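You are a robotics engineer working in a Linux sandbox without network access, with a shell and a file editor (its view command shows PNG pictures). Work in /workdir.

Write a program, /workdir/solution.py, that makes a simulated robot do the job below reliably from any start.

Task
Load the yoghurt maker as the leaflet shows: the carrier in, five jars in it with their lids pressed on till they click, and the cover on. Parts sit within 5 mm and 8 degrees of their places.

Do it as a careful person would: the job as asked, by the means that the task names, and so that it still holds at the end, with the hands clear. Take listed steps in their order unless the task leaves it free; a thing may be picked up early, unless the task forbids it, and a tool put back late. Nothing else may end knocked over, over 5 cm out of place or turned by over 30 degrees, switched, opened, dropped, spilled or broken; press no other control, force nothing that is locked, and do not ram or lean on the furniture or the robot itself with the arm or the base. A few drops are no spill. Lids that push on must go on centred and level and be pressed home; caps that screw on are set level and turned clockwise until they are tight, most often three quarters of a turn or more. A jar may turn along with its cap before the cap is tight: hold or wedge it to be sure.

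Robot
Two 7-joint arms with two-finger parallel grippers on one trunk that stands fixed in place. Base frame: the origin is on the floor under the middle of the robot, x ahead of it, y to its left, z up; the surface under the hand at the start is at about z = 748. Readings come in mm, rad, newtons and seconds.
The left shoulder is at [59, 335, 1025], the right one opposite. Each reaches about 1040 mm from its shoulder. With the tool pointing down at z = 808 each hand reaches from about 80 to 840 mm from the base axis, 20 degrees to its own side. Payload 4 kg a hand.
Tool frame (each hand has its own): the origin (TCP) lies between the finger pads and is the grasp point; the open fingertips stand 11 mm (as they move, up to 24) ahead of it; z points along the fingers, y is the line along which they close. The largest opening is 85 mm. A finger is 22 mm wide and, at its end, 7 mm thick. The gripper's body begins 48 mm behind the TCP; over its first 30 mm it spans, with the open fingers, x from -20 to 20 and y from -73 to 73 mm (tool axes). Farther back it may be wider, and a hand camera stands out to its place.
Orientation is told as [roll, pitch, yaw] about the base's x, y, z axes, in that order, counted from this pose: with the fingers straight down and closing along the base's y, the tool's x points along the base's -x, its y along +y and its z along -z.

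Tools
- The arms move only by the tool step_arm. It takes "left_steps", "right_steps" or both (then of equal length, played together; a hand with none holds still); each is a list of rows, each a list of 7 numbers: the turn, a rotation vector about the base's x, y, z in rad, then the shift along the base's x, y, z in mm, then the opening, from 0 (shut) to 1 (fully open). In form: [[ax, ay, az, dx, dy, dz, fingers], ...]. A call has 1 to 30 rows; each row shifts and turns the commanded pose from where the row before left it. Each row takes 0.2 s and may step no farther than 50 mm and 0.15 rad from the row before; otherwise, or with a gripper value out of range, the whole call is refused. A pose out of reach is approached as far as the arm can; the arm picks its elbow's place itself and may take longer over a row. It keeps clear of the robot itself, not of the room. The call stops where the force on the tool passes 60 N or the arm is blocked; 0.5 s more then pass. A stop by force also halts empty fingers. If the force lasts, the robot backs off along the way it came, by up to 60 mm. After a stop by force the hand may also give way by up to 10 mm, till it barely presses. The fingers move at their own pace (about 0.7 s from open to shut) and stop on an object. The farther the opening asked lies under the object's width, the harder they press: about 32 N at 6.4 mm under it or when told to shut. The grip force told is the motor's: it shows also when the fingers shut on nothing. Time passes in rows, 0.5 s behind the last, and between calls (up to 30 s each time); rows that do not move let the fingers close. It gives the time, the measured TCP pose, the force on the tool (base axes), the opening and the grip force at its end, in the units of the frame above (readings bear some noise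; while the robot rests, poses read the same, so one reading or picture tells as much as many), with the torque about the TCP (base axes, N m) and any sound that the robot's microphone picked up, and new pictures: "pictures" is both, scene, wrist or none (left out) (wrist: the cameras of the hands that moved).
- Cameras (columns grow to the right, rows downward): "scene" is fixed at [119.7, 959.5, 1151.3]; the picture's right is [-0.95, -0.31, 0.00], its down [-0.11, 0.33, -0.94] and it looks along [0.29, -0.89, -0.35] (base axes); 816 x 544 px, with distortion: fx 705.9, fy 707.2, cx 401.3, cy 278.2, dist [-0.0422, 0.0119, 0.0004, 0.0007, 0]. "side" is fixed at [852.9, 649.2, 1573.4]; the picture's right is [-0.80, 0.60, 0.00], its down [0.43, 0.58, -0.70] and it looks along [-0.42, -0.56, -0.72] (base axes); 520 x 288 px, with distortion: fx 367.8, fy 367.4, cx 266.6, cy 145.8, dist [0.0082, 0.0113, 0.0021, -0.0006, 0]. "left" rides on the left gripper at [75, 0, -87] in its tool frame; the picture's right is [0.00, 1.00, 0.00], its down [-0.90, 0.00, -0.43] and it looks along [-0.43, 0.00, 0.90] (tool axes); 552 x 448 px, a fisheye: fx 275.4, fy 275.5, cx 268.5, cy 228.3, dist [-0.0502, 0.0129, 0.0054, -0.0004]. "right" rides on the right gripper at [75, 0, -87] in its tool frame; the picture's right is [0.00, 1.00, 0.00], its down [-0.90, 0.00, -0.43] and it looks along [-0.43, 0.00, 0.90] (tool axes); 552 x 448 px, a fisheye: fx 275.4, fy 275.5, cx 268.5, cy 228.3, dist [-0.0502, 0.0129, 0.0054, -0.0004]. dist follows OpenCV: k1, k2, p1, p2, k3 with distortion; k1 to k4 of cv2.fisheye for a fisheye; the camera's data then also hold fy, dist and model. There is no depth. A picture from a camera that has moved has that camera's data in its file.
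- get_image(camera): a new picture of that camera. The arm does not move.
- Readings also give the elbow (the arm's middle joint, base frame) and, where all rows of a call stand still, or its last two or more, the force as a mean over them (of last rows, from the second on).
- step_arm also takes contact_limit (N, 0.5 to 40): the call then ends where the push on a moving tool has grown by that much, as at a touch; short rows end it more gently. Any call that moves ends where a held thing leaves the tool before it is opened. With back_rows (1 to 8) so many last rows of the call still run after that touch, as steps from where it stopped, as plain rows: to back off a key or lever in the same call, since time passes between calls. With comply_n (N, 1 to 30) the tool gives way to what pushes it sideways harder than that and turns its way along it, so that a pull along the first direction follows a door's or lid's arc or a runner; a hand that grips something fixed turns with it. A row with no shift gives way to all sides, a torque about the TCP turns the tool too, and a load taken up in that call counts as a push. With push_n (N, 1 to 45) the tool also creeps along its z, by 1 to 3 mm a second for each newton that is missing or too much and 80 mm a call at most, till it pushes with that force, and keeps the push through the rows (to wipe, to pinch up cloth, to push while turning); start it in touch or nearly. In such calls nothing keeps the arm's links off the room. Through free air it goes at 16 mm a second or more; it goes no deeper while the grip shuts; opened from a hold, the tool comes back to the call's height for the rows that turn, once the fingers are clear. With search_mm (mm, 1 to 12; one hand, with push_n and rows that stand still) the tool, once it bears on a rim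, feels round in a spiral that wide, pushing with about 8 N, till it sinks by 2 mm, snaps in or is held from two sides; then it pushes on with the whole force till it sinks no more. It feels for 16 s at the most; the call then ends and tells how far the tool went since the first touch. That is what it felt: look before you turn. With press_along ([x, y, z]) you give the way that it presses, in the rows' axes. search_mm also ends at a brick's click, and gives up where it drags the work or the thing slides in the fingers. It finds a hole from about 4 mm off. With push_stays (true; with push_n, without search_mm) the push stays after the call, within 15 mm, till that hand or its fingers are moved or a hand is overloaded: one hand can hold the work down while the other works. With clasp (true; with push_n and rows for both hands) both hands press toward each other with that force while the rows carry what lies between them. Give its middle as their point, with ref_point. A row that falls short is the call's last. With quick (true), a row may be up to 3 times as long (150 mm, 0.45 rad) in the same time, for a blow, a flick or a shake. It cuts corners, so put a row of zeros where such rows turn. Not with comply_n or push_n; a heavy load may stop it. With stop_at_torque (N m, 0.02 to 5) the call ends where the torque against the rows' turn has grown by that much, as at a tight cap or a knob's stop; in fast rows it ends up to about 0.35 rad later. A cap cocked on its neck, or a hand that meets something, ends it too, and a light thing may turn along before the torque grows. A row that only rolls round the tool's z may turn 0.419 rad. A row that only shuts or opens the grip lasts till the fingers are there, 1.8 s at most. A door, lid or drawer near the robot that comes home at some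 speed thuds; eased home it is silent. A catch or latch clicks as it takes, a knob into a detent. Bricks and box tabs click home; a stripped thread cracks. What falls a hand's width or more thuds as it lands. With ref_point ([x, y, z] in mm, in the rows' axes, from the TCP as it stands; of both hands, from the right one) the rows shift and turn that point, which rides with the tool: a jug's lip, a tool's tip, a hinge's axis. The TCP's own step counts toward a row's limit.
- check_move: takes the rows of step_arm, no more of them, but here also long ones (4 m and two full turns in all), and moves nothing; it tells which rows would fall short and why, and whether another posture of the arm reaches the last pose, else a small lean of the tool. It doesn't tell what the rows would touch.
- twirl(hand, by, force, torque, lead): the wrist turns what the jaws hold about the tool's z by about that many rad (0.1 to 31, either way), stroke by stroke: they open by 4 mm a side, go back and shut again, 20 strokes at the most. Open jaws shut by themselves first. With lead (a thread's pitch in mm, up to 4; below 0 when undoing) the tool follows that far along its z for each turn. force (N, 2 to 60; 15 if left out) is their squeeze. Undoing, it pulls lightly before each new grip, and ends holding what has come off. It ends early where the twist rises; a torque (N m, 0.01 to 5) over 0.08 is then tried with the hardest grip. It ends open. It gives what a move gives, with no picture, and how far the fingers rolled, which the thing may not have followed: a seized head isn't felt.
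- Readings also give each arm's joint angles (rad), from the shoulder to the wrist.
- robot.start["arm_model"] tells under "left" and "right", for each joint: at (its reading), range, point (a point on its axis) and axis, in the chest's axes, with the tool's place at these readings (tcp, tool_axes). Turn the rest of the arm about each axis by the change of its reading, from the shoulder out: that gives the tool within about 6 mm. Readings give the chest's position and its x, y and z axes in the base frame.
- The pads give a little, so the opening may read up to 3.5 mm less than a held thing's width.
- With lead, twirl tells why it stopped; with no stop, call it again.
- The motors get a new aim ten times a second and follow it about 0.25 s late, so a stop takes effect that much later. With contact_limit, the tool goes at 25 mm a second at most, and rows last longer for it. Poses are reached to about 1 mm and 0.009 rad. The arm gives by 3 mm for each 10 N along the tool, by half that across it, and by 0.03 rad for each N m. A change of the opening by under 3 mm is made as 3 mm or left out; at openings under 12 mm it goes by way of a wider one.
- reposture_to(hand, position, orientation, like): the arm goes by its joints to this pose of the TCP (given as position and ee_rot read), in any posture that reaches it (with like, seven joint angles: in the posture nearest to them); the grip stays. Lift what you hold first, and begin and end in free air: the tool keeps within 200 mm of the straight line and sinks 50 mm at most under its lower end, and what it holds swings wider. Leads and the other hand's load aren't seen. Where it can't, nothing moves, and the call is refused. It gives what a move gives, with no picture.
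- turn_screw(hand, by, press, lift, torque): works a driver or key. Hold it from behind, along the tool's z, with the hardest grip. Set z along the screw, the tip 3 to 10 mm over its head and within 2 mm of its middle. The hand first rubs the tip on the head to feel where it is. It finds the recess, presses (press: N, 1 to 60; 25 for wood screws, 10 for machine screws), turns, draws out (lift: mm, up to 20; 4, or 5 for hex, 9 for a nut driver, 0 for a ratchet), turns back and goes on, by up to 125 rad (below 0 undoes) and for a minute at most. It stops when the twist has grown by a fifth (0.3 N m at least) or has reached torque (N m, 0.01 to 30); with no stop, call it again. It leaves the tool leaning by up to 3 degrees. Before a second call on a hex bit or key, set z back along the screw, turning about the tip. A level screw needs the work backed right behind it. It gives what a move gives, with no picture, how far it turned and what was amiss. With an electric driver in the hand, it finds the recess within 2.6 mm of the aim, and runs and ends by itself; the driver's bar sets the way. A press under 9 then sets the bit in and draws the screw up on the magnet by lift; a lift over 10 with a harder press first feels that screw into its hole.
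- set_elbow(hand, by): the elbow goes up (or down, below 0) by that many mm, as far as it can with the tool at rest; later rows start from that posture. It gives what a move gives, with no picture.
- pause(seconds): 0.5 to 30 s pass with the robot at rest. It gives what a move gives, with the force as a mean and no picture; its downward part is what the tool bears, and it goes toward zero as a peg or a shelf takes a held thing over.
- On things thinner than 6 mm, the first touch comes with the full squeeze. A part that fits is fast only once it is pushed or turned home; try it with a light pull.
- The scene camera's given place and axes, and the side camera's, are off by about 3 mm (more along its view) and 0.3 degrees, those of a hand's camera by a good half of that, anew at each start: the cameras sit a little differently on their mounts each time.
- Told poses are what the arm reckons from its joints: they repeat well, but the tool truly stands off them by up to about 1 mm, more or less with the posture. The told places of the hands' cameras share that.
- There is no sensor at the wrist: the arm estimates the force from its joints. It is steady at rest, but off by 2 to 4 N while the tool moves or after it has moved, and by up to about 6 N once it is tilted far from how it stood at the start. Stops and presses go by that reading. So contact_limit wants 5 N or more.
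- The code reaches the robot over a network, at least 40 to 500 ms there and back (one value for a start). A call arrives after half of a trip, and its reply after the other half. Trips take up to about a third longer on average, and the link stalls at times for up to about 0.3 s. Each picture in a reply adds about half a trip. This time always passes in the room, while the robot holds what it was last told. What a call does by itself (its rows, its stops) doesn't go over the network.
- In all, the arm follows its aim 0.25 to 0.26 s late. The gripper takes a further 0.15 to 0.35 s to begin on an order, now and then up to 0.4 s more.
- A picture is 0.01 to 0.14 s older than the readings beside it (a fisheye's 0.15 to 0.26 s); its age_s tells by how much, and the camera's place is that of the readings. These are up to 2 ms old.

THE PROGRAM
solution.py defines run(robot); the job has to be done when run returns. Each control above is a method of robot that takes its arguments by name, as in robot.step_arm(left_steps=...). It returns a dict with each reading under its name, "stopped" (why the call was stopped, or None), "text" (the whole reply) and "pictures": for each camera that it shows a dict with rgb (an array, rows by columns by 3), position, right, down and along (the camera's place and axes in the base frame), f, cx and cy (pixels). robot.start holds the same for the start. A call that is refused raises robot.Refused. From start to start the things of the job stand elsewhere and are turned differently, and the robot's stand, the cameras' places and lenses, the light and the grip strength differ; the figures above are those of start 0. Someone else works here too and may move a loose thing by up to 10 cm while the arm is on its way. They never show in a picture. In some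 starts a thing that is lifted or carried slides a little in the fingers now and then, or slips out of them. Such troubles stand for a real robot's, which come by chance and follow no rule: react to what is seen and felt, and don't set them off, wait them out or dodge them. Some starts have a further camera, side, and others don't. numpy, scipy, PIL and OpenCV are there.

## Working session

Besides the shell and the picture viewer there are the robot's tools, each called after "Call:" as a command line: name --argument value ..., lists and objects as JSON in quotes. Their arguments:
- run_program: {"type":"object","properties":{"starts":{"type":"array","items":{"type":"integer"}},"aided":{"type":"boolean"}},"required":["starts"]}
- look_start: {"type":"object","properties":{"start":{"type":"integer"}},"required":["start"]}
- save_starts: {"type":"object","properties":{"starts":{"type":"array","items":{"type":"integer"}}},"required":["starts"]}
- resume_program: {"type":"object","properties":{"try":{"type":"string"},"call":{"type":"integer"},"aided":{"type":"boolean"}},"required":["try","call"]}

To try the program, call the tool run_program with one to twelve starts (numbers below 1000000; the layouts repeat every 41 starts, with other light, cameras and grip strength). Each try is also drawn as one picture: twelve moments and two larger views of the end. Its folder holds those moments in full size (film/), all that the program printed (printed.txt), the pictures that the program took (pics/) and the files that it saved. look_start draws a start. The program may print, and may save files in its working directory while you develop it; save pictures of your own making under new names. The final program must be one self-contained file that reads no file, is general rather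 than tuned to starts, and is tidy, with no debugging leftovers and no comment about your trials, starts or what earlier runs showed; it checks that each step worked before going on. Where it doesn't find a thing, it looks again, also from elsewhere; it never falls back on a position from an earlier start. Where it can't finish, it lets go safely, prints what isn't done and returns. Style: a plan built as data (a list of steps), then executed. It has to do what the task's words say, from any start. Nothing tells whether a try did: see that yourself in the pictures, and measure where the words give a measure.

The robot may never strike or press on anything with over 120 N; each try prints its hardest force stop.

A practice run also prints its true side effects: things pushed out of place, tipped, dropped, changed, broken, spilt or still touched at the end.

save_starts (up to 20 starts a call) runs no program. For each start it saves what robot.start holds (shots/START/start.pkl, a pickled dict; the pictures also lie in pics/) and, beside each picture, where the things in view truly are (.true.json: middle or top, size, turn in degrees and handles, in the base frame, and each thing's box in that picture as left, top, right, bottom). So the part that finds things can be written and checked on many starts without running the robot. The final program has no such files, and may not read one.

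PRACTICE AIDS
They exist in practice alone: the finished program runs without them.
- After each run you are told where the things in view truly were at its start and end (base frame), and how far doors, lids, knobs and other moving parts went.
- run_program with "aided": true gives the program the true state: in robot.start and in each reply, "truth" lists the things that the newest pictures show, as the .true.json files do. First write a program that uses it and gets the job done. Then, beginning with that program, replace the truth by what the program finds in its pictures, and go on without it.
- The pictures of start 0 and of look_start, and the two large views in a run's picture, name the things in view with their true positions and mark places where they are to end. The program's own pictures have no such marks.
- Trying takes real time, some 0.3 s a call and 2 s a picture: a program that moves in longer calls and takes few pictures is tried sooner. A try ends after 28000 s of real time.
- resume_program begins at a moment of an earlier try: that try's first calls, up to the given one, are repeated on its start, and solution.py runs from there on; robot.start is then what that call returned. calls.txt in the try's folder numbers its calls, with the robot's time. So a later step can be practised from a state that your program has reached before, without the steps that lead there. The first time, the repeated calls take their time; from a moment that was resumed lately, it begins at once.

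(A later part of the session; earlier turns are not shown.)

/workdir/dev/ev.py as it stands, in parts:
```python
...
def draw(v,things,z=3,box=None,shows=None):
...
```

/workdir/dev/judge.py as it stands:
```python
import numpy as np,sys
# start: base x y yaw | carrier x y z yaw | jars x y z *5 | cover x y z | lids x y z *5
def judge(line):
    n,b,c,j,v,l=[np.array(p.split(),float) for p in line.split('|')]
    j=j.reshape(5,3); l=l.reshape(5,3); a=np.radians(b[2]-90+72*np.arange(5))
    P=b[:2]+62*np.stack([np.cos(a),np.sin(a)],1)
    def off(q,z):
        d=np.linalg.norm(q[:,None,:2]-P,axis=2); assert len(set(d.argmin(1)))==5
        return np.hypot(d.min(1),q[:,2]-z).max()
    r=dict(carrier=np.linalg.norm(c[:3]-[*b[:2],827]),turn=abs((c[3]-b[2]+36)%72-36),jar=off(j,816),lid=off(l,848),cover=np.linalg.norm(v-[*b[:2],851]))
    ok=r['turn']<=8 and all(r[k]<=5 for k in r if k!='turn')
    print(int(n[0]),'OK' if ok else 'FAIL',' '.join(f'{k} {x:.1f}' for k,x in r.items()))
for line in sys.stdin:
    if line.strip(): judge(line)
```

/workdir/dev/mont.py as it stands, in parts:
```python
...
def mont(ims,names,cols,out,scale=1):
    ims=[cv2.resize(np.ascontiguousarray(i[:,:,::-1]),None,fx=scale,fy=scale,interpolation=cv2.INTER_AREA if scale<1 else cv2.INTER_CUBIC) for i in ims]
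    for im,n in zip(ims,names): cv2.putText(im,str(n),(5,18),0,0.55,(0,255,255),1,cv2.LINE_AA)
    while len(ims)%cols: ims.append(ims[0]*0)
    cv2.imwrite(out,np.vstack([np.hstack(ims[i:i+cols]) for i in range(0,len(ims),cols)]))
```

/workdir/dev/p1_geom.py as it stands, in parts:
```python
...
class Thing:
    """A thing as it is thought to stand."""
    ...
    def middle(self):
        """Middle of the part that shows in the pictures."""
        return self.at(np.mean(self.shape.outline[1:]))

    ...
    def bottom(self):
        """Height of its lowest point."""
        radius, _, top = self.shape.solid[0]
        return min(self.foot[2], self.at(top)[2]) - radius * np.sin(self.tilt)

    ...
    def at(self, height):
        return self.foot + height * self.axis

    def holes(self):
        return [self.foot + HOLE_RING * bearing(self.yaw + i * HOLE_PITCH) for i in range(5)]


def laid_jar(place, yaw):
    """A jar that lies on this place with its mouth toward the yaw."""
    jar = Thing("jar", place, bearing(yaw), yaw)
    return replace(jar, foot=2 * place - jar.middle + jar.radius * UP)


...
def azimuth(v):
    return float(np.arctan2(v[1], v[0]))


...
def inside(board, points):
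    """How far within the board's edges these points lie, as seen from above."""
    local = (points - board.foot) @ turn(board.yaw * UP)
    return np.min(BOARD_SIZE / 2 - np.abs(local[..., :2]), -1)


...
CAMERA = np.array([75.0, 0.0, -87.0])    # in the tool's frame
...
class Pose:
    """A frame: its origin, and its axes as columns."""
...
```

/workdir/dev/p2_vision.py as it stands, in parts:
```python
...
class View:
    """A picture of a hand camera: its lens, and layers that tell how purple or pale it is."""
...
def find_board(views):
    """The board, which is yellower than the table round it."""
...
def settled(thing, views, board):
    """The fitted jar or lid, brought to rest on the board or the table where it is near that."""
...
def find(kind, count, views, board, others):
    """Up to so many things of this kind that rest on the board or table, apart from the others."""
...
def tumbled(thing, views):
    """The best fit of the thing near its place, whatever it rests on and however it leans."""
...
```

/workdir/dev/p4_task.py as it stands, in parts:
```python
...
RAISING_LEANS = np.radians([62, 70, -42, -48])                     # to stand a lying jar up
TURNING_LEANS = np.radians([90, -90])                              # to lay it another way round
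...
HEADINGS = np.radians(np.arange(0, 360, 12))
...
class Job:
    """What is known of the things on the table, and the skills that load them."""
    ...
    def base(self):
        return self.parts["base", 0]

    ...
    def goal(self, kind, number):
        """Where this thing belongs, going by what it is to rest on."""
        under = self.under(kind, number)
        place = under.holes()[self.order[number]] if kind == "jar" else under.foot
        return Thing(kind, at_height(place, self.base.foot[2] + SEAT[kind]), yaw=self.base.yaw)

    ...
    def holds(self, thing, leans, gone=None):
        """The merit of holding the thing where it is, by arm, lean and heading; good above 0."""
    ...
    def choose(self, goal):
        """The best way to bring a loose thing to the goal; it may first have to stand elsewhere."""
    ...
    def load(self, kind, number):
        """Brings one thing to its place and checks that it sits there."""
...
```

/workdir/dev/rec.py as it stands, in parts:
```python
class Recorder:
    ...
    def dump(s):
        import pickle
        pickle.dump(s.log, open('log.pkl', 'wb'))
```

Call:
run_program --starts '[2050,2052,2053,2054,2056,2057,2058,2060,2061,2062,2064,2087]'

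```text
start 2050: the program ran to its end; ended at 923 s after 479 calls; force stops 0; side effects: none; picture: runs/021_start2050/film.png
truly, at the start (base frame, mm): yoghurt maker base middle [547.0, 70.0, 789.0], turned -89.0 degrees; jar carrier middle [556.0, -185.0, 785.0], turned -89.0 degrees; yoghurt jar middle [325.0, 375.0, 794.0], turned -3.0 degrees; yoghurt jar middle [372.0, 288.0, 794.0], turned -12.0 degrees; yoghurt jar middle [374.0, 515.0, 787.0], turned 178.0 degrees; yoghurt jar middle [373.0, 190.0, 794.0], turned -89.0 degrees; yoghurt jar middle [374.0, 107.0, 794.0], turned -89.0 degrees; maker cover middle [543.0, 335.0, 801.0], turned -89.0 degrees; yoghurt lid middle [376.0, 25.0, 767.0], turned -89.0 degrees; yoghurt lid middle [331.0, -51.0, 767.0], turned 92.0 degrees; yoghurt lid middle [342.0, -137.0, 767.0], turned -1.0 degrees; yoghurt lid middle [379.0, -224.0, 767.0], turned -89.0 degrees; yoghurt lid middle [346.0, -370.0, 762.0], turned 38.0 degrees; bamboo board middle [497.0, 69.0, 754.0], turned -89.0 degrees; yoghurt maker leaflet middle [832.0, -18.0, 881.0], turned -84.0 degrees
truly, at the end (base frame, mm): yoghurt maker base middle [547.0, 70.0, 789.0], turned -89.0 degrees; jar carrier middle [548.0, 71.0, 827.0], turned -89.0 degrees; yoghurt jar middle [528.0, 131.0, 816.0], turned -171.0 degrees; yoghurt jar middle [530.0, 10.0, 816.0], turned -32.0 degrees; yoghurt jar middle [485.0, 70.0, 816.0], turned 56.0 degrees; yoghurt jar middle [598.0, 37.0, 816.0], turned 145.0 degrees; yoghurt jar middle [598.0, 109.0, 816.0], turned -52.0 degrees; maker cover middle [547.0, 70.0, 851.0], turned -113.0 degrees; yoghurt lid middle [530.0, 10.0, 848.0], turned -28.0 degrees; yoghurt lid middle [528.0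, 131.0, 848.0], turned 33.0 degrees; yoghurt lid middle [598.0, 37.0, 848.0], turned 0.0 degrees; yoghurt lid middle [598.0, 109.0, 848.0], turned -61.0 degrees; yoghurt lid middle [485.0, 70.0, 849.0], turned -173.0 degrees
lid 2 pressed on: it slipped out of the fingers

start 2052: the program ran to its end; ended at 709 s after 371 calls; force stops 0; side effects: none; picture: runs/021_start2052/film.png
truly, at the start (base frame, mm): yoghurt maker base middle [606.0, 44.0, 789.0], turned -90.0 degrees; jar carrier middle [600.0, -327.0, 785.0], turned 104.0 degrees; yoghurt jar middle [465.0, 498.0, 782.0], turned 17.0 degrees; yoghurt jar middle [419.0, 338.0, 794.0], turned -11.0 degrees; yoghurt jar middle [435.0, 251.0, 794.0], turned -90.0 degrees; yoghurt jar middle [435.0, 168.0, 794.0], turned -90.0 degrees; yoghurt jar middle [405.0, 83.0, 794.0], turned 88.0 degrees; maker cover middle [608.0, 309.0, 801.0], turned -90.0 degrees; yoghurt lid middle [488.0, -134.0, 767.0], turned 53.0 degrees; yoghurt lid middle [634.0, -152.0, 767.0], turned 159.0 degrees; yoghurt lid middle [400.0, -162.0, 767.0], turned -164.0 degrees; yoghurt lid middle [394.0, -251.0, 767.0], turned 179.0 degrees; yoghurt lid middle [414.0, -423.0, 755.0], turned -3.0 degrees; bamboo board middle [556.0, 44.0, 754.0], turned -90.0 degrees
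truly, at the end (base frame, mm): yoghurt maker base middle [606.0, 44.0, 789.0], turned -90.0 degrees; jar carrier middle [607.0, 44.0, 827.0], turned 126.0 degrees; yoghurt jar middle [544.0, 44.0, 816.0], turned -31.0 degrees; yoghurt jar middle [656.0, 8.0, 816.0], turned -143.0 degrees; yoghurt jar middle [588.0, -16.0, 816.0], turned -91.0 degrees; yoghurt jar middle [658.0, 80.0, 816.0], turned 18.0 degrees; yoghurt jar middle [589.0, 103.0, 816.0], turned 28.0 degrees; maker cover middle [606.0, 44.0, 851.0], turned -116.0 degrees; yoghurt lid middle [588.0, -16.0, 848.0], turned 53.0 degrees; yoghurt lid middle [658.0, 80.0, 848.0], turned 135.0 degrees; yoghurt lid middle [656.0, 8.0, 848.0], turned 160.0 degrees; yoghurt lid middle [589.0, 103.0, 848.0], turned -121.0 degrees; yoghurt lid middle [544.0, 44.0, 848.0], turned 33.0 degrees

start 2053: the program ran to its end; ended at 1011 s after 500 calls; force stops 0; side effects: none; picture: runs/021_start2053/film.png
truly, at the start (base frame, mm): yoghurt maker base middle [670.0, 11.0, 789.0], turned 89.0 degrees; jar carrier middle [645.0, -215.0, 785.0], turned -90.0 degrees; yoghurt jar middle [494.0, 502.0, 782.0], turned 64.0 degrees; yoghurt jar middle [429.0, 355.0, 794.0], turned 35.0 degrees; yoghurt jar middle [520.0, 367.0, 794.0], turned 98.0 degrees; yoghurt jar middle [443.0, 170.0, 794.0], turned -173.0 degrees; yoghurt jar middle [664.0, 211.0, 794.0], turned 7.0 degrees; maker cover middle [683.0, 382.0, 801.0], turned -4.0 degrees; yoghurt lid middle [483.0, 254.0, 767.0], turned 13.0 degrees; yoghurt lid middle [468.0, -85.0, 767.0], turned -90.0 degrees; yoghurt lid middle [567.0, -388.0, 765.0], turned -167.0 degrees; yoghurt lid middle [436.0, -415.0, 755.0], turned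 175.0 degrees; yoghurt lid middle [459.0, -279.0, 767.0], turned -150.0 degrees; bamboo board middle [590.0, 40.0, 754.0], turned -90.0 degrees
truly, at the end (base frame, mm): yoghurt maker base middle [670.0, 11.0, 789.0], turned 89.0 degrees; jar carrier middle [670.0, 12.0, 827.0], turned -54.0 degrees; yoghurt jar middle [618.0, 50.0, 816.0], turned 40.0 degrees; yoghurt jar middle [620.0, -25.0, 816.0], turned -85.0 degrees; yoghurt jar middle [688.0, -48.0, 816.0], turned 75.0 degrees; yoghurt jar middle [691.0, 70.0, 816.0], turned 174.0 degrees; yoghurt jar middle [731.0, 12.0, 816.0], turned 6.0 degrees; maker cover middle [670.0, 11.0, 851.0], turned -28.0 degrees; yoghurt lid middle [731.0, 12.0, 848.0], turned 15.0 degrees; yoghurt lid middle [688.0, -48.0, 848.0], turned -115.0 degrees; yoghurt lid middle [621.0, -25.0, 849.0], turned -67.0 degrees; yoghurt lid middle [618.0, 50.0, 848.0], turned -84.0 degrees; yoghurt lid middle [691.0, 70.0, 848.0], turned -115.0 degrees
cover on: it slipped out of the fingers

start 2054: the program ran to its end; ended at 786 s after 403 calls; force stops 0; side effects: none; picture: runs/021_start2054/film.png
truly, at the start (base frame, mm): yoghurt maker base middle [692.0, 66.0, 789.0], turned -88.0 degrees; jar carrier middle [695.0, -236.0, 785.0], turned 95.0 degrees; yoghurt jar middle [478.0, 469.0, 794.0], turned 67.0 degrees; yoghurt jar middle [564.0, 516.0, 782.0], turned -54.0 degrees; yoghurt jar middle [514.0, 267.0, 794.0], turned -88.0 degrees; yoghurt jar middle [474.0, 345.0, 794.0], turned 123.0 degrees; yoghurt jar middle [519.0, 101.0, 794.0], turned -88.0 degrees; maker cover middle [684.0, 331.0, 801.0], turned -88.0 degrees; yoghurt lid middle [522.0, 19.0, 767.0], turned -88.0 degrees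; yoghurt lid middle [524.0, -64.0, 767.0], turned -88.0 degrees; yoghurt lid middle [527.0, -147.0, 767.0], turned -88.0 degrees; yoghurt lid middle [529.0, -230.0, 767.0], turned -88.0 degrees; yoghurt lid middle [520.0, -345.0, 767.0], turned -178.0 degrees; bamboo board middle [642.0, 65.0, 754.0], turned -88.0 degrees
truly, at the end (base frame, mm): yoghurt maker base middle [692.0, 66.0, 789.0], turned -88.0 degrees; jar carrier middle [693.0, 66.0, 827.0], turned 128.0 degrees; yoghurt jar middle [742.0, 32.0, 816.0], turned 69.0 degrees; yoghurt jar middle [630.0, 65.0, 816.0], turned -77.0 degrees; yoghurt jar middle [675.0, 6.0, 816.0], turned -75.0 degrees; yoghurt jar middle [672.0, 124.0, 816.0], turned 25.0 degrees; yoghurt jar middle [742.0, 105.0, 816.0], turned -110.0 degrees; maker cover middle [693.0, 66.0, 851.0], turned -112.0 degrees; yoghurt lid middle [672.0, 124.0, 848.0], turned -89.0 degrees; yoghurt lid middle [630.0, 65.0, 848.0], turned -53.0 degrees; yoghurt lid middle [675.0, 6.0, 848.0], turned -50.0 degrees; yoghurt lid middle [742.0, 32.0, 848.0], turned -110.0 degrees; yoghurt lid middle [742.0, 105.0, 848.0], turned -177.0 degrees
jar 4 in: it slipped out of the fingers

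start 2056: the program ran to its end; ended at 873 s after 451 calls; force stops 0; side effects: none; picture: runs/021_start2056/film.png
truly, at the start (base frame, mm): yoghurt maker base middle [643.0, 119.0, 789.0], turned -89.0 degrees; jar carrier middle [636.0, -135.0, 785.0], turned -171.0 degrees; yoghurt jar middle [556.0, 593.0, 774.0], turned -174.0 degrees; yoghurt jar middle [473.0, 520.0, 794.0], turned 78.0 degrees; yoghurt jar middle [468.0, 323.0, 794.0], turned -89.0 degrees; yoghurt jar middle [421.0, 430.0, 794.0], turned -15.0 degrees; yoghurt jar middle [440.0, 164.0, 794.0], turned -157.0 degrees; maker cover middle [640.0, 384.0, 801.0], turned -89.0 degrees; yoghurt lid middle [471.0, 75.0, 767.0], turned -89.0 degrees; yoghurt lid middle [431.0, -7.0, 767.0], turned -137.0 degrees; yoghurt lid middle [473.0, -91.0, 767.0], turned -89.0 degrees; yoghurt lid middle [464.0, -215.0, 767.0], turned -105.0 degrees; yoghurt lid middle [454.0, -335.0, 755.0], turned 51.0 degrees; bamboo board middle [593.0, 118.0, 754.0], turned -89.0 degrees
truly, at the end (base frame, mm): yoghurt maker base middle [643.0, 119.0, 789.0], turned -89.0 degrees; jar carrier middle [644.0, 120.0, 827.0], turned -161.0 degrees; yoghurt jar middle [582.0, 118.0, 816.0], turned 82.0 degrees; yoghurt jar middle [693.0, 85.0, 816.0], turned 56.0 degrees; yoghurt jar middle [627.0, 61.0, 816.0], turned -88.0 degrees; yoghurt jar middle [623.0, 178.0, 816.0], turned -25.0 degrees; yoghurt jar middle [693.0, 156.0, 816.0], turned -119.0 degrees; maker cover middle [642.0, 118.0, 851.0], turned -113.0 degrees; yoghurt lid middle [693.0, 85.0, 848.0], turned -89.0 degrees; yoghurt lid middle [623.0, 178.0, 848.0], turned -137.0 degrees; yoghurt lid middle [627.0, 61.0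, 848.0], turned -100.0 degrees; yoghurt lid middle [693.0, 156.0, 848.0], turned -128.0 degrees; yoghurt lid middle [582.0, 118.0, 848.0], turned -164.0 degrees

start 2057: the program ran to its end; ended at 808 s after 443 calls; force stops 0; side effects: none; picture: runs/021_start2057/film.png
truly, at the start (base frame, mm): yoghurt maker base middle [631.0, -7.0, 789.0], turned -90.0 degrees; jar carrier middle [636.0, -346.0, 785.0], turned 65.0 degrees; yoghurt jar middle [431.0, 399.0, 794.0], turned -18.0 degrees; yoghurt jar middle [415.0, 306.0, 794.0], turned 156.0 degrees; yoghurt jar middle [733.0, 153.0, 794.0], turned -56.0 degrees; yoghurt jar middle [432.0, 124.0, 794.0], turned 17.0 degrees; yoghurt jar middle [608.0, 154.0, 794.0], turned -147.0 degrees; maker cover middle [618.0, 320.0, 801.0], turned -4.0 degrees; yoghurt lid middle [467.0, 9.0, 767.0], turned -73.0 degrees; yoghurt lid middle [459.0, -132.0, 767.0], turned -90.0 degrees; yoghurt lid middle [459.0, -215.0, 767.0], turned -90.0 degrees; yoghurt lid middle [459.0, -298.0, 767.0], turned -90.0 degrees; yoghurt lid middle [446.0, -469.0, 755.0], turned -52.0 degrees; bamboo board middle [581.0, -7.0, 754.0], turned -90.0 degrees
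truly, at the end (base frame, mm): yoghurt maker base middle [631.0, -7.0, 789.0], turned -90.0 degrees; jar carrier middle [632.0, -7.0, 827.0], turned 128.0 degrees; yoghurt jar middle [612.0, 52.0, 816.0], turned -30.0 degrees; yoghurt jar middle [571.0, -8.0, 816.0], turned -11.0 degrees; yoghurt jar middle [683.0, -41.0, 816.0], turned -80.0 degrees; yoghurt jar middle [681.0, 30.0, 816.0], turned 41.0 degrees; yoghurt jar middle [616.0, -66.0, 816.0], turned -147.0 degrees; maker cover middle [631.0, -7.0, 851.0], turned -42.0 degrees; yoghurt lid middle [616.0, -66.0, 848.0], turned -13.0 degrees; yoghurt lid middle [681.0, 30.0, 848.0], turned -114.0 degrees; yoghurt lid middle [683.0, -41.0, 848.0], turned -78.0 degrees; yoghurt lid middle [612.0, 52.0, 848.0], turned -54.0 degrees; yoghurt lid middle [571.0, -8.0, 848.0], turned 71.0 degrees
lid 5 pressed on: it slipped out of the fingers
cover on: it slipped out of the fingers

start 2058: the program ran to its end; ended at 733 s after 396 calls; force stops 0; side effects: none; picture: runs/021_start2058/film.png
truly, at the start (base frame, mm): yoghurt maker base middle [592.0, 33.0, 789.0], turned -91.0 degrees; jar carrier middle [618.0, -222.0, 785.0], turned -97.0 degrees; yoghurt jar middle [433.0, 487.0, 782.0], turned 126.0 degrees; yoghurt jar middle [397.0, 380.0, 794.0], turned -179.0 degrees; yoghurt jar middle [425.0, 302.0, 794.0], turned 90.0 degrees; yoghurt jar middle [421.0, 158.0, 794.0], turned -91.0 degrees; yoghurt jar middle [383.0, 59.0, 794.0], turned 28.0 degrees; maker cover middle [596.0, 278.0, 801.0], turned 81.0 degrees; yoghurt lid middle [381.0, -28.0, 767.0], turned -84.0 degrees; yoghurt lid middle [415.0, -125.0, 767.0], turned -53.0 degrees; yoghurt lid middle [462.0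, -423.0, 755.0], turned 16.0 degrees; yoghurt lid middle [442.0, -218.0, 767.0], turned -6.0 degrees; yoghurt lid middle [435.0, -336.0, 767.0], turned 27.0 degrees; bamboo board middle [542.0, 33.0, 754.0], turned -91.0 degrees; yoghurt maker leaflet middle [885.0, 62.0, 881.0], turned -86.0 degrees
truly, at the end (base frame, mm): yoghurt maker base middle [592.0, 33.0, 789.0], turned -91.0 degrees; jar carrier middle [592.0, 33.0, 827.0], turned -91.0 degrees; yoghurt jar middle [362.0, 479.0, 775.0], turned 95.0 degrees; yoghurt jar middle [641.0, -3.0, 816.0], turned -171.0 degrees; yoghurt jar middle [573.0, -27.0, 816.0], turned 73.0 degrees; yoghurt jar middle [643.0, 70.0, 816.0], turned -104.0 degrees; yoghurt jar middle [574.0, 93.0, 816.0], turned -49.0 degrees; maker cover middle [596.0, 278.0, 801.0], turned 81.0 degrees; yoghurt lid middle [381.0, -28.0, 767.0], turned -84.0 degrees; yoghurt lid middle [415.0, -125.0, 767.0], turned -53.0 degrees; yoghurt lid middle [462.0, -423.0, 755.0], turned 16.0 degrees; yoghurt lid middle [442.0, -218.0, 767.0], turned -6.0 degrees; yoghurt lid middle [435.0, -336.0, 767.0], turned 27.0 degrees
jar 4 in: it slipped out of the fingers
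jar 5 in: it slipped out of the fingers
jar 5 in: there is no way to hold the jar
jar 5 in: there is no way to hold the jar
jar 5 in: there is no way to hold the jar
jar 5 in: there is no way to hold the jar
jar 5 in: there is no way to hold the jar
Not done: jar 5 in; lid 1 pressed on; lid 2 pressed on; lid 3 pressed on; lid 4 pressed on; lid 5 pressed on; cover on

start 2060: the program ran to its end; ended at 976 s after 448 calls; force stops 0; side effects: none; picture: runs/021_start2060/film.png
truly, at the start (base frame, mm): yoghurt maker base middle [540.0, 90.0, 789.0], turned -90.0 degrees; jar carrier middle [545.0, -165.0, 785.0], turned -90.0 degrees; yoghurt jar middle [348.0, 453.0, 794.0], turned 20.0 degrees; yoghurt jar middle [321.0, 538.0, 782.0], turned 115.0 degrees; yoghurt jar middle [368.0, 296.0, 794.0], turned -90.0 degrees; yoghurt jar middle [328.0, 225.0, 794.0], turned 1.0 degrees; yoghurt jar middle [444.0, 264.0, 794.0], turned 169.0 degrees; maker cover middle [566.0, 424.0, 801.0], turned -86.0 degrees; yoghurt lid middle [368.0, 48.0, 767.0], turned -90.0 degrees; yoghurt lid middle [368.0, -35.0, 767.0], turned -90.0 degrees; yoghurt lid middle [368.0, -118.0, 767.0], turned -90.0 degrees; yoghurt lid middle [395.0, -230.0, 767.0], turned 26.0 degrees; yoghurt lid middle [393.0, -327.0, 767.0], turned -92.0 degrees; bamboo board middle [490.0, 90.0, 754.0], turned -90.0 degrees
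truly, at the end (base frame, mm): yoghurt maker base middle [540.0, 90.0, 789.0], turned -90.0 degrees; jar carrier middle [538.0, 90.0, 827.0], turned -90.0 degrees; yoghurt jar middle [588.0, 125.0, 816.0], turned 128.0 degrees; yoghurt jar middle [476.0, 90.0, 816.0], turned 91.0 degrees; yoghurt jar middle [519.0, 30.0, 816.0], turned -113.0 degrees; yoghurt jar middle [519.0, 149.0, 816.0], turned -95.0 degrees; yoghurt jar middle [590.0, 54.0, 816.0], turned -154.0 degrees; maker cover middle [539.0, 91.0, 851.0], turned -122.0 degrees; yoghurt lid middle [519.0, 149.0, 848.0], turned -155.0 degrees; yoghurt lid middle [518.0, 30.0, 849.0], turned -114.0 degrees; yoghurt lid middle [588.0, 125.0, 848.0], turned -89.0 degrees; yoghurt lid middle [590.0, 54.0, 849.0], turned 38.0 degrees; yoghurt lid middle [476.0, 90.0, 849.0], turned -116.0 degrees
lid 4 pressed on: something is in the way of the lid

start 2061: the program ran to its end; ended at 770 s after 439 calls; force stops 0; side effects: none; picture: runs/021_start2061/film.png
truly, at the start (base frame, mm): yoghurt maker base middle [706.0, 51.0, 789.0], turned 94.0 degrees; jar carrier middle [687.0, -223.0, 785.0], turned -91.0 degrees; yoghurt jar middle [571.0, 483.0, 782.0], turned 107.0 degrees; yoghurt jar middle [523.0, 326.0, 794.0], turned -91.0 degrees; yoghurt jar middle [521.0, 243.0, 794.0], turned -91.0 degrees; yoghurt jar middle [519.0, 160.0, 794.0], turned -91.0 degrees; yoghurt jar middle [488.0, 402.0, 794.0], turned 155.0 degrees; maker cover middle [695.0, 297.0, 801.0], turned -91.0 degrees; yoghurt lid middle [481.0, 5.0, 767.0], turned -82.0 degrees; yoghurt lid middle [525.0, -80.0, 767.0], turned -98.0 degrees; yoghurt lid middle [511.0, -171.0, 767.0], turned -91.0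 degrees; yoghurt lid middle [578.0, -410.0, 762.0], turned -3.0 degrees; yoghurt lid middle [494.0, -413.0, 755.0], turned 161.0 degrees; bamboo board middle [638.0, 34.0, 754.0], turned -91.0 degrees
truly, at the end (base frame, mm): yoghurt maker base middle [706.0, 51.0, 789.0], turned 94.0 degrees; jar carrier middle [706.0, 50.0, 827.0], turned -51.0 degrees; yoghurt jar middle [654.0, 83.0, 816.0], turned 88.0 degrees; yoghurt jar middle [658.0, 10.0, 816.0], turned -123.0 degrees; yoghurt jar middle [727.0, -9.0, 816.0], turned -64.0 degrees; yoghurt jar middle [767.0, 54.0, 816.0], turned -41.0 degrees; yoghurt jar middle [722.0, 111.0, 816.0], turned 111.0 degrees; maker cover middle [705.0, 51.0, 851.0], turned -112.0 degrees; yoghurt lid middle [722.0, 111.0, 848.0], turned -67.0 degrees; yoghurt lid middle [727.0, -9.0, 848.0], turned -71.0 degrees; yoghurt lid middle [767.0, 54.0, 848.0], turned -100.0 degrees; yoghurt lid middle [654.0, 83.0, 848.0], turned 67.0 degrees; yoghurt lid middle [658.0, 10.0, 848.0], turned -5.0 degrees

start 2062: the program ran to its end; ended at 750 s after 399 calls; force stops 0; side effects: none; picture: runs/021_start2062/film.png
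truly, at the start (base frame, mm): yoghurt maker base middle [640.0, -10.0, 789.0], turned -90.0 degrees; jar carrier middle [676.0, -339.0, 785.0], turned -178.0 degrees; yoghurt jar middle [418.0, 449.0, 782.0], turned -121.0 degrees; yoghurt jar middle [468.0, 279.0, 794.0], turned -90.0 degrees; yoghurt jar middle [446.0, 202.0, 794.0], turned 57.0 degrees; yoghurt jar middle [468.0, 113.0, 794.0], turned -90.0 degrees; yoghurt jar middle [468.0, 30.0, 794.0], turned -90.0 degrees; maker cover middle [647.0, 287.0, 801.0], turned 13.0 degrees; yoghurt lid middle [468.0, -52.0, 767.0], turned -90.0 degrees; yoghurt lid middle [479.0, -205.0, 767.0], turned 149.0 degrees; yoghurt lid middle [475.0, -469.0, 755.0], turned -99.0 degrees; yoghurt lid middle [447.0, -309.0, 767.0], turned 173.0 degrees; yoghurt lid middle [468.0, -384.0, 767.0], turned -90.0 degrees; bamboo board middle [590.0, -10.0, 754.0], turned -90.0 degrees
truly, at the end (base frame, mm): yoghurt maker base middle [640.0, -10.0, 789.0], turned -90.0 degrees; jar carrier middle [640.0, -10.0, 827.0], turned -162.0 degrees; yoghurt jar middle [579.0, -10.0, 816.0], turned 154.0 degrees; yoghurt jar middle [622.0, -69.0, 816.0], turned -90.0 degrees; yoghurt jar middle [689.0, -47.0, 816.0], turned -51.0 degrees; yoghurt jar middle [689.0, 26.0, 816.0], turned -113.0 degrees; yoghurt jar middle [621.0, 48.0, 816.0], turned -114.0 degrees; maker cover middle [640.0, -10.0, 851.0], turned -22.0 degrees; yoghurt lid middle [621.0, 48.0, 848.0], turned -126.0 degrees; yoghurt lid middle [689.0, 26.0, 848.0], turned 136.0 degrees; yoghurt lid middle [579.0, -10.0, 848.0], turned 68.0 degrees; yoghurt lid middle [622.0, -69.0, 848.0], turned 100.0 degrees; yoghurt lid middle [689.0, -47.0, 848.0], turned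 41.0 degrees

start 2064: the program ran to its end; ended at 699 s after 394 calls; force stops 0; side effects: none; picture: runs/021_start2064/film.png
truly, at the start (base frame, mm): yoghurt maker base middle [592.0, 85.0, 789.0], turned -89.0 degrees; jar carrier middle [603.0, -170.0, 785.0], turned -89.0 degrees; yoghurt jar middle [413.0, 527.0, 788.0], turned 60.0 degrees; yoghurt jar middle [414.0, 370.0, 794.0], turned -89.0 degrees; yoghurt jar middle [416.0, 287.0, 794.0], turned -89.0 degrees; yoghurt jar middle [418.0, 204.0, 794.0], turned -89.0 degrees; yoghurt jar middle [419.0, 121.0, 794.0], turned -89.0 degrees; maker cover middle [596.0, 328.0, 801.0], turned -5.0 degrees; yoghurt lid middle [421.0, 39.0, 767.0], turned -89.0 degrees; yoghurt lid middle [380.0, -44.0, 767.0], turned 48.0 degrees; yoghurt lid middle [451.0, -132.0, 767.0], turned 110.0 degrees; yoghurt lid middle [427.0, -210.0, 767.0], turned -89.0 degrees; yoghurt lid middle [408.0, -314.0, 767.0], turned -13.0 degrees; bamboo board middle [542.0, 84.0, 754.0], turned -89.0 degrees; yoghurt maker leaflet middle [845.0, 147.0, 881.0], turned -89.0 degrees
truly, at the end (base frame, mm): yoghurt maker base middle [592.0, 85.0, 789.0], turned -89.0 degrees; jar carrier middle [593.0, 85.0, 827.0], turned -88.0 degrees; yoghurt jar middle [531.0, 83.0, 816.0], turned -20.0 degrees; yoghurt jar middle [576.0, 25.0, 816.0], turned 20.0 degrees; yoghurt jar middle [573.0, 143.0, 816.0], turned -75.0 degrees; yoghurt jar middle [642.0, 123.0, 816.0], turned 33.0 degrees; yoghurt jar middle [645.0, 51.0, 816.0], turned -40.0 degrees; maker cover middle [592.0, 86.0, 851.0], turned -28.0 degrees; yoghurt lid middle [576.0, 25.0, 848.0], turned -88.0 degrees; yoghurt lid middle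 [532.0, 83.0, 849.0], turned 73.0 degrees; yoghurt lid middle [645.0, 51.0, 848.0], turned 134.0 degrees; yoghurt lid middle [642.0, 123.0, 848.0], turned -100.0 degrees; yoghurt lid middle [573.0, 143.0, 848.0], turned 72.0 degrees

start 2087: the program ran to its end; ended at 742 s after 395 calls; force stops 0; side effects: none; picture: runs/021_start2087/film.png
truly, at the start (base frame, mm): yoghurt maker base middle [696.0, -20.0, 789.0], turned -91.0 degrees; jar carrier middle [679.0, -291.0, 785.0], turned -9.0 degrees; yoghurt jar middle [484.0, 367.0, 794.0], turned 92.0 degrees; yoghurt jar middle [493.0, 287.0, 794.0], turned 21.0 degrees; yoghurt jar middle [527.0, 189.0, 794.0], turned -91.0 degrees; yoghurt jar middle [538.0, 101.0, 794.0], turned 124.0 degrees; yoghurt jar middle [525.0, 23.0, 794.0], turned -91.0 degrees; maker cover middle [699.0, 276.0, 801.0], turned -100.0 degrees; yoghurt lid middle [523.0, -59.0, 767.0], turned -91.0 degrees; yoghurt lid middle [467.0, -391.0, 767.0], turned 46.0 degrees; yoghurt lid middle [521.0, -225.0, 767.0], turned -91.0 degrees; yoghurt lid middle [520.0, -308.0, 767.0], turned -91.0 degrees; yoghurt lid middle [529.0, -531.0, 755.0], turned 174.0 degrees; bamboo board middle [646.0, -19.0, 754.0], turned -91.0 degrees
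truly, at the end (base frame, mm): yoghurt maker base middle [696.0, -20.0, 789.0], turned -91.0 degrees; jar carrier middle [698.0, -21.0, 827.0], turned -20.0 degrees; yoghurt jar middle [636.0, -20.0, 816.0], turned 136.0 degrees; yoghurt jar middle [681.0, 39.0, 816.0], turned 19.0 degrees; yoghurt jar middle [748.0, 16.0, 816.0], turned -139.0 degrees; yoghurt jar middle [745.0, -58.0, 816.0], turned 110.0 degrees; yoghurt jar middle [676.0, -79.0, 816.0], turned -67.0 degrees; maker cover middle [696.0, -20.0, 851.0], turned -115.0 degrees; yoghurt lid middle [681.0, 39.0, 848.0], turned -116.0 degrees; yoghurt lid middle [636.0, -20.0, 848.0], turned 138.0 degrees; yoghurt lid middle [745.0, -58.0, 848.0], turned -79.0 degrees; yoghurt lid middle [748.0, 16.0, 848.0], turned -56.0 degrees; yoghurt lid middle [676.0, -79.0, 848.0], turned -175.0 degrees
```

```bash
cd /workdir && cp solution.py dev/solution_021.py && python3 dev/judge.py <<'E'
2050|547 70 -89|548 71 827 -89|528 131 816 530 10 816 485 70 816 598 37 816 598 109 816|547 70 851|530 10 848 528 131 848 598 37 848 598 109 848 485 70 849
2052|606 44 -90|607 44 827 126|544 44 816 656 8 816 588 -16 816 658 80 816 589 103 816|606 44 851|588 -16 848 658 80 848 656 8 848 589 103 848 544 44 848
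2053|670 11 89|670 12 827 -54|618 50 816 620 -25 816 688 -48 816 691 70 816 731 12 816|670 11 851|731 12 848 688 -48 848 621 -25 849 618 50 848 691 70 848
2054|692 66 -88|693 66 827 128|742 32 816 630 65 816 675 6 816 672 124 816 742 105 816|693 66 851|672 124 848 630 65 848 675 6 848 742 32 848 742 105 848
2056|643 119 -89|644 120 827 -161|582 118 816 693 85 816 627 61 816 623 178 816 693 156 816|642 118 851|693 85 848 623 178 848 627 61 848 693 156 848 582 118 848
2057|631 -7 -90|632 -7 827 128|612 52 816 571 -8 816 683 -41 816 681 30 816 616 -66 816|631 -7 851|616 -66 848 681 30 848 683 -41 848 612 52 848 571 -8 848
2060|540 90 -90|538 90 827 -90|588 125 816 476 90 816 519 30 816 519 149 816 590 54 816|539 91 851|519 149 848 518 30 849 588 125 848 590 54 849 476 90 849
2061|706 51 94|706 50 827 -51|654 83 816 658 10 816 727 -9 816 767 54 816 722 111 816|705 51 851|722 111 848 727 -9 848 767 54 848 654 83 848 658 10 848
2062|640 -10 -90|640 -10 827 -162|579 -10 816 622 -69 816 689 -47 816 689 26 816 621 48 816|640 -10 851|621 48 848 689 26 848 579 -10 848 622 -69 848 689 -47 848
2064|592 85 -89|593 85 827 -88|531 83 816 576 25 816 573 143 816 642 123 816 645 51 816|592 86 851|576 25 848 532 83 849 645 51 848 642 123 848 573 143 848
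2087|696 -20 -91|698 -21 827 -20|636 -20 816 681 39 816 748 16 816 745 -58 816 676 -79 816|696 -20 851|681 39 848 636 -20 848 745 -58 848 748 16 848 676 -79 848
E
ls runs/021_start2058/pics | sed -n '60,110p' | tr '\n' ' '; ls runs/021_start2058/film
```

```text
2050 OK carrier 1.4 turn 0.0 jar 2.7 lid 2.7 cover 0.0
2052 OK carrier 1.0 turn 0.0 jar 2.2 lid 2.2 cover 0.0
2053 OK carrier 1.0 turn 1.0 jar 3.0 lid 3.0 cover 0.0
2054 OK carrier 1.0 turn 0.0 jar 1.6 lid 1.6 cover 1.0
2056 OK carrier 1.4 turn 0.0 jar 2.5 lid 2.5 cover 1.4
2057 OK carrier 1.0 turn 2.0 jar 4.2 lid 4.2 cover 0.0
2060 OK carrier 2.0 turn 0.0 jar 2.6 lid 3.2 cover 1.4
2061 OK carrier 1.0 turn 1.0 jar 3.4 lid 3.4 cover 1.0
2062 OK carrier 0.0 turn 0.0 jar 1.3 lid 1.3 cover 0.0
2064 OK carrier 1.0 turn 1.0 jar 2.7 lid 2.7 cover 1.0
2087 OK carrier 2.2 turn 1.0 jar 3.1 lid 3.1 cover 0.0
144_left.png 146_left.json 146_left.png 151_left.json 151_left.png 160_left.json 160_left.png 162_left.json 162_left.png 164_left.json 164_left.png 166_left.json 166_left.png 169_right.json 169_right.png 172_right.json 172_right.png 174_right.json 174_right.png 176_right.json 176_right.png 179_left.json 179_left.png 182_left.json 182_left.png 186_left.json 186_left.png 200_left.json 200_left.png 203_left.json 203_left.png 205_left.json 205_left.png 207_left.json 207_left.png 209_left.json 209_left.png 214_left.json 214_left.png 218_left.json 218_left.png 227_left.json 227_left.png 229_left.json 229_left.png 231_left.json 231_left.png 233_left.json 233_left.png 236_right.json 236_right.png 00_0s.png
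01_29s.png
02_60s.png
03_103s.png
04_134s.png
05_171s.png
06_217s.png
07_276s.png
08_347s.png
09_480s.png
10_597s.png
11_733s.png
```

View /workdir/runs/021_start2058/film.png

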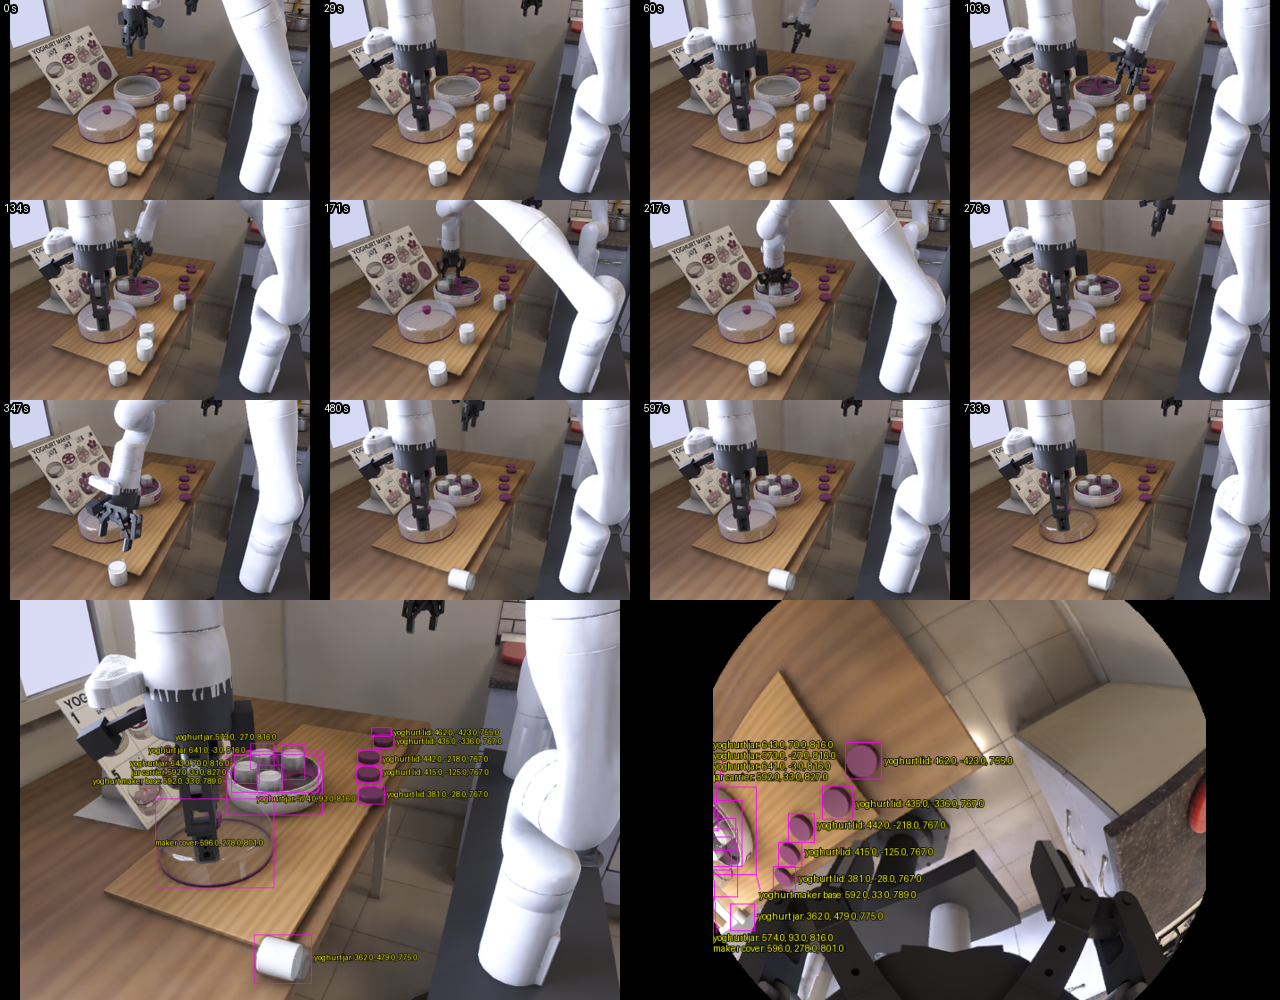

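```bash
cd /workdir && sed -n '195,275p' runs/021_start2058/calls.txt | awk '{printf "%s:%s:%s ",$1,$2,substr($4,1,4)}'; echo; cat runs/021_start2058/pics/227_left.json | tr -d ' \n' | cut -c1-500; echo; ls runs/021_start2058/pics | grep png | sed -n '52,80p' | tr '\n' ' '
```

```text
195:372.8:step 196:373.0:get_ 197:375.7:step 198:375.9:get_ 199:378.7:repo 200:380.8:step 201:381.0:get_ 202:383.5:step 203:383.7:get_ 204:385.6:step 205:385.8:get_ 206:388.6:step 207:389.0:get_ 208:393.8:repo 209:395.5:step 210:395.6:get_ 211:397.4:step 212:397.6:get_ 213:399.9:step 214:400.1:get_ 215:405.3:step 216:405.4:get_ 217:408.1:step 218:413.6:repo 219:415.6:step 220:415.8:get_ 221:418.3:step 222:418.5:get_ 223:420.4:step 224:420.6:get_ 225:423.2:step 226:423.4:get_ 227:426.0:repo 228:428.1:step 229:428.3:get_ 230:431.0:step 231:431.2:get_ 232:433.1:step 233:433.3:get_ 234:435.9:step 235:436.1:get_ 236:440.9:repo 237:442.6:step 238:442.7:get_ 239:444.7:step 240:444.8:get_ 241:447.0:step 242:447.2:get_ 243:452.4:step 244:452.6:get_ 245:455.3:step 246:460.7:repo 247:462.8:step 248:463.0:get_ 249:465.5:step 250:465.7:get_ 251:467.7:step 252:467.8:get_ 253:470.4:step 254:470.6:get_ 255:473.2:repo 256:475.4:step 257:475.5:get_ 258:478.2:step 259:478.4:get_ 260:480.4:step 261:480.5:get_ 262:483.3:step 263:483.5:get_ 264:488.3:repo 265:491.1:step 266:491.3:get_ 267:493.3:step 268:493.4:get_ 269:496.3:step 270:496.5:get_ 271:498.6:step 272:498.8:get_ 273:502.7:step 274:502.9:get_ 275:507.2:repo 
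{"position":[442.8,449.7,1137.6],"right":[-0.0041,-1.0,-0.0033],"down":[-0.9542,0.0028,0.2993],"along":[-0.2993,0.0044,-0.9542],"f":275.4,"cx":268.5,"cy":228.3,"fy":275.5,"dist":[-0.0502,0.0129,0.0054,-0.0004],"model":"fisheye","age_s":0.24}

229_left.png 231_left.png 233_left.png 236_right.png 238_right.png 241_right.png 243_right.png 246_left.png 248_left.png 250_left.png 252_left.png 257_left.png 259_left.png 261_left.png 263_left.png 266_right.png 269_right.png 271_right.png 273_right.png 276_left.png 278_left.png 280_left.png 282_left.png 287_left.png 289_left.png 291_left.png 293_left.png 296_right.png 298_right.png 
```

```bash
cd /workdir && cat > dev/t32.py <<'E'
from ev import *
import json,glob
run='runs/021_start2058'
F=sorted(glob.glob(run+'/pics/*.png'),key=lambda f:int(os.path.basename(f).split('_')[0]))
CT=np.array([[0,1,0],[-.9,0,-.43],[-.43,0,.9]]); CT=CT/np.linalg.norm(CT,axis=1,keepdims=True)
def view(f):
    p=json.load(open(f[:-3]+'json')); p['rgb']=cv2.imread(f)[:,:,::-1].copy()
    A=np.array([p[k] for k in('right','down','along')]); ax=A.T@CT
    v=View(p,Pose(np.array(p['position'])-ax@CAMERA,ax),85,CAMERA); v.im=p['rgb']; v.f=os.path.basename(f); return v
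num=lambda f:int(os.path.basename(f).split('_')[0])
class R: start=pickle.load(open('shots/0/start.pkl','rb'))
if __name__=='__main__':
    V=[view(f) for f in F if 255<num(f)<275]; X=[view(f) for f in F if 275<num(f)<284]
    print([(v.f,v.eye.round().tolist()) for v in V+X])
    b=find_board(V); print(b.foot,np.degrees(b.yaw))
    J=find('jar',5,V,b,[]); 
    for j in J: print('survey',j.middle.round(1),j.axis.round(2),round(j.support,2),'inside',inside(b,j.middle).round(1),'bottom',j.bottom.round(1))
    j=[j for j in J if j.middle[1]>400][0]; s=settled(tumbled(j,X),X,b); print('examined',s.middle.round(1),s.axis.round(2),round(s.support,2),s.bottom.round(1))
    s.yaw=azimuth(s.axis)
    job=Job(R); job.board=b; job.parts['base',0]=Thing('base',np.array([592,33,760.]),yaw=radians(179)); job.loose=[s,Thing('cover',np.array([596,278,760.]))]
    np.set_printoptions(linewidth=200,precision=1,suppress=True)
    for L in (RAISING_LEANS,TURNING_LEANS): print(np.degrees(L),job.holds(s,L)[0].max(1),np.degrees(HEADINGS[job.holds(s,L)[0].argmax(1)]))
    mont([draw(v,[s],z=2,box=(s.middle,80)) for v in X],[v.f for v in X],4,'v/s.png',1)
    pickle.dump((vars(b),vars(s)),open('/tmp/c2058.pkl','wb'))
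E
python3 dev/t32.py
```

```text
[('257_left.png', [442.0, 450.0, 1138.0]), ('259_left.png', [443.0, 130.0, 1138.0]), ('261_left.png', [663.0, 132.0, 1136.0]), ('263_left.png', [662.0, 451.0, 1137.0]), ('266_right.png', [443.0, -449.0, 1135.0]), ('269_right.png', [442.0, -131.0, 1137.0]), ('271_right.png', [662.0, -131.0, 1136.0]), ('273_right.png', [662.0, -450.0, 1138.0]), ('276_left.png', [372.0, 592.0, 990.0]), ('278_left.png', [483.0, 480.0, 990.0]), ('280_left.png', [372.0, 368.0, 990.0]), ('282_left.png', [258.0, 483.0, 990.0])]
[544.81369077  33.69514489 760.        ] -1.1136528958200362
survey [372.2 480.4 775. ] [1.   0.08 0.  ] 0.67 inside -23.2 bottom 748.0
examined [368.3 480.9 775. ] [ 1.   -0.03  0.  ] 0.37 748.0
[ 62.  70. -42. -48.] [14.6 14.6 -0.5 -0.4] [  0.   0. 276. 276.]
[ 90. -90.] [14.5 -0.4] [348. 312.]
```

View /workdir/v/s.png

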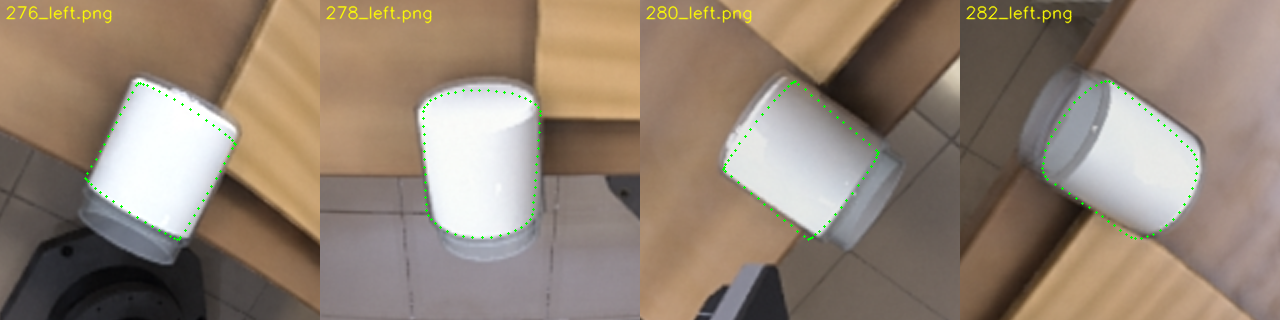

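```bash
cd /workdir && cat > dev/t33.py <<'E'
from t32 import *
b,s=[Thing(**d) for d in pickle.load(open('/tmp/c2058.pkl','rb'))]
np.set_printoptions(linewidth=200,precision=1,suppress=True)
class Fake(Job):
    def rest(s): pass
    def examine(s,t): pass
    def take(s,tr): s.loose.remove(tr.thing); print('  take',tr.arm.hand,np.degrees([tr.lean,tr.take,tr.give]),round(tr.merit,1),tr.goal.foot)
    def set_down(s,arm,pose,spot): s.loose.append(replace(spot)); return True
for mid,yaw,z in (((366,479),185,748),((366,479),180,748),((366,477),175,748),((368,481),0,748)):
    j=laid_jar(np.array([*mid,z],float),radians(yaw))
    job=Fake(R); job.board=b; base=job.parts['base',0]=Thing('base',np.array([592,33,760.]),yaw=radians(179))
    job.parts['carrier',0]=Thing('carrier',base.at(42),yaw=base.yaw); job.order=np.argsort([-h[0] for h in base.holes()])
    for i in range(4): job.parts['jar',i]=job.goal('jar',i)
    job.loose=[j,Thing('cover',np.array([596,278,760.]))]+[Thing('lid',np.array([x,y,760.])) for x,y in((381,-28),(415,-125),(442,-218),(435,-336))]
    print(mid,yaw,[job.holds(j,L)[0].max(1) for L in (RAISING_LEANS,TURNING_LEANS)])
    try: job.choose(job.goal('jar',4)); print('  ok')
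    except Surprise as e: print('  ',e)
E
python3 dev/t33.py; cat > dev/t34.py <<'E'
from t32 import *
# each examine round of the failed run
G=[view(f) for f in F if num(f)>222]; b=Thing(**pickle.load(open('/tmp/c2058.pkl','rb'))[0])
groups=[];cur=[]
for v in G:
    if v.eye[2]<1050: cur.append(v)
    elif cur: groups.append(cur); cur=[]
for X in groups+[cur]:
    if X:
        j=laid_jar(np.array([368,480,748.]),0.); t=tumbled(j,X); s=settled(t,X,b)
        print([v.f[:3] for v in X],t.middle.round(1),t.axis.round(2),round(t.support,2),'->',s.middle.round(1),s.axis.round(2),round(s.support,2))
E
python3 dev/t34.py
```

```text
(366, 479) 185 [array([-0.3, -0.3, -0.7, -0.7]), array([-0.3, 14.5])]
   there is no way to hold the jar
(366, 479) 180 [array([-0.3, -0.3, -0.7, -0.7]), array([-0.3, 14.5])]
   there is no way to hold the jar
(366, 477) 175 [array([ 3. ,  2.1, -0.8, -0.7]), array([-0.3, 14.5])]
  take left [ 62.  24. 312.] 3.0 [431.8 396.  760. ]
  ok
(368, 481) 0 [array([14.6, 14.6, -0.6, -0.5]), array([14.5, -0.4])]
  take left [62.  0. 24.] 11.5 [467.2 155.2 760. ]
  ok
['246', '248', '250', '252'] [370.2 481.7 775.8] [-0.99 -0.12 -0.11] 0.47 -> [371.3 483.  779.1] [-0.99 -0.12 -0.11] 0.44
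['276', '278', '280', '282'] [368.  481.7 777.2] [ 0.97 -0.02 -0.24] 0.47 -> [368.3 480.9 775. ] [ 1.   -0.02  0.  ] 0.37
['329', '332', '334', '336'] [370.4 482.  776.7] [-0.98 -0.14 -0.14] 0.5 -> [371.1 483.5 780.2] [-0.98 -0.14 -0.14] 0.44
['382', '384', '386', '389'] [370.6 480.5 775.8] [-0.99 -0.07 -0.15] 0.48 -> [371.7 480.6 775. ] [-1.   -0.07  0.  ] 0.43
['435', '437', '439', '441'] [367.7 481.4 777.1] [ 0.97 -0.02 -0.23] 0.49 -> [368.3 480.7 775. ] [ 1.   -0.02  0.  ] 0.37
```

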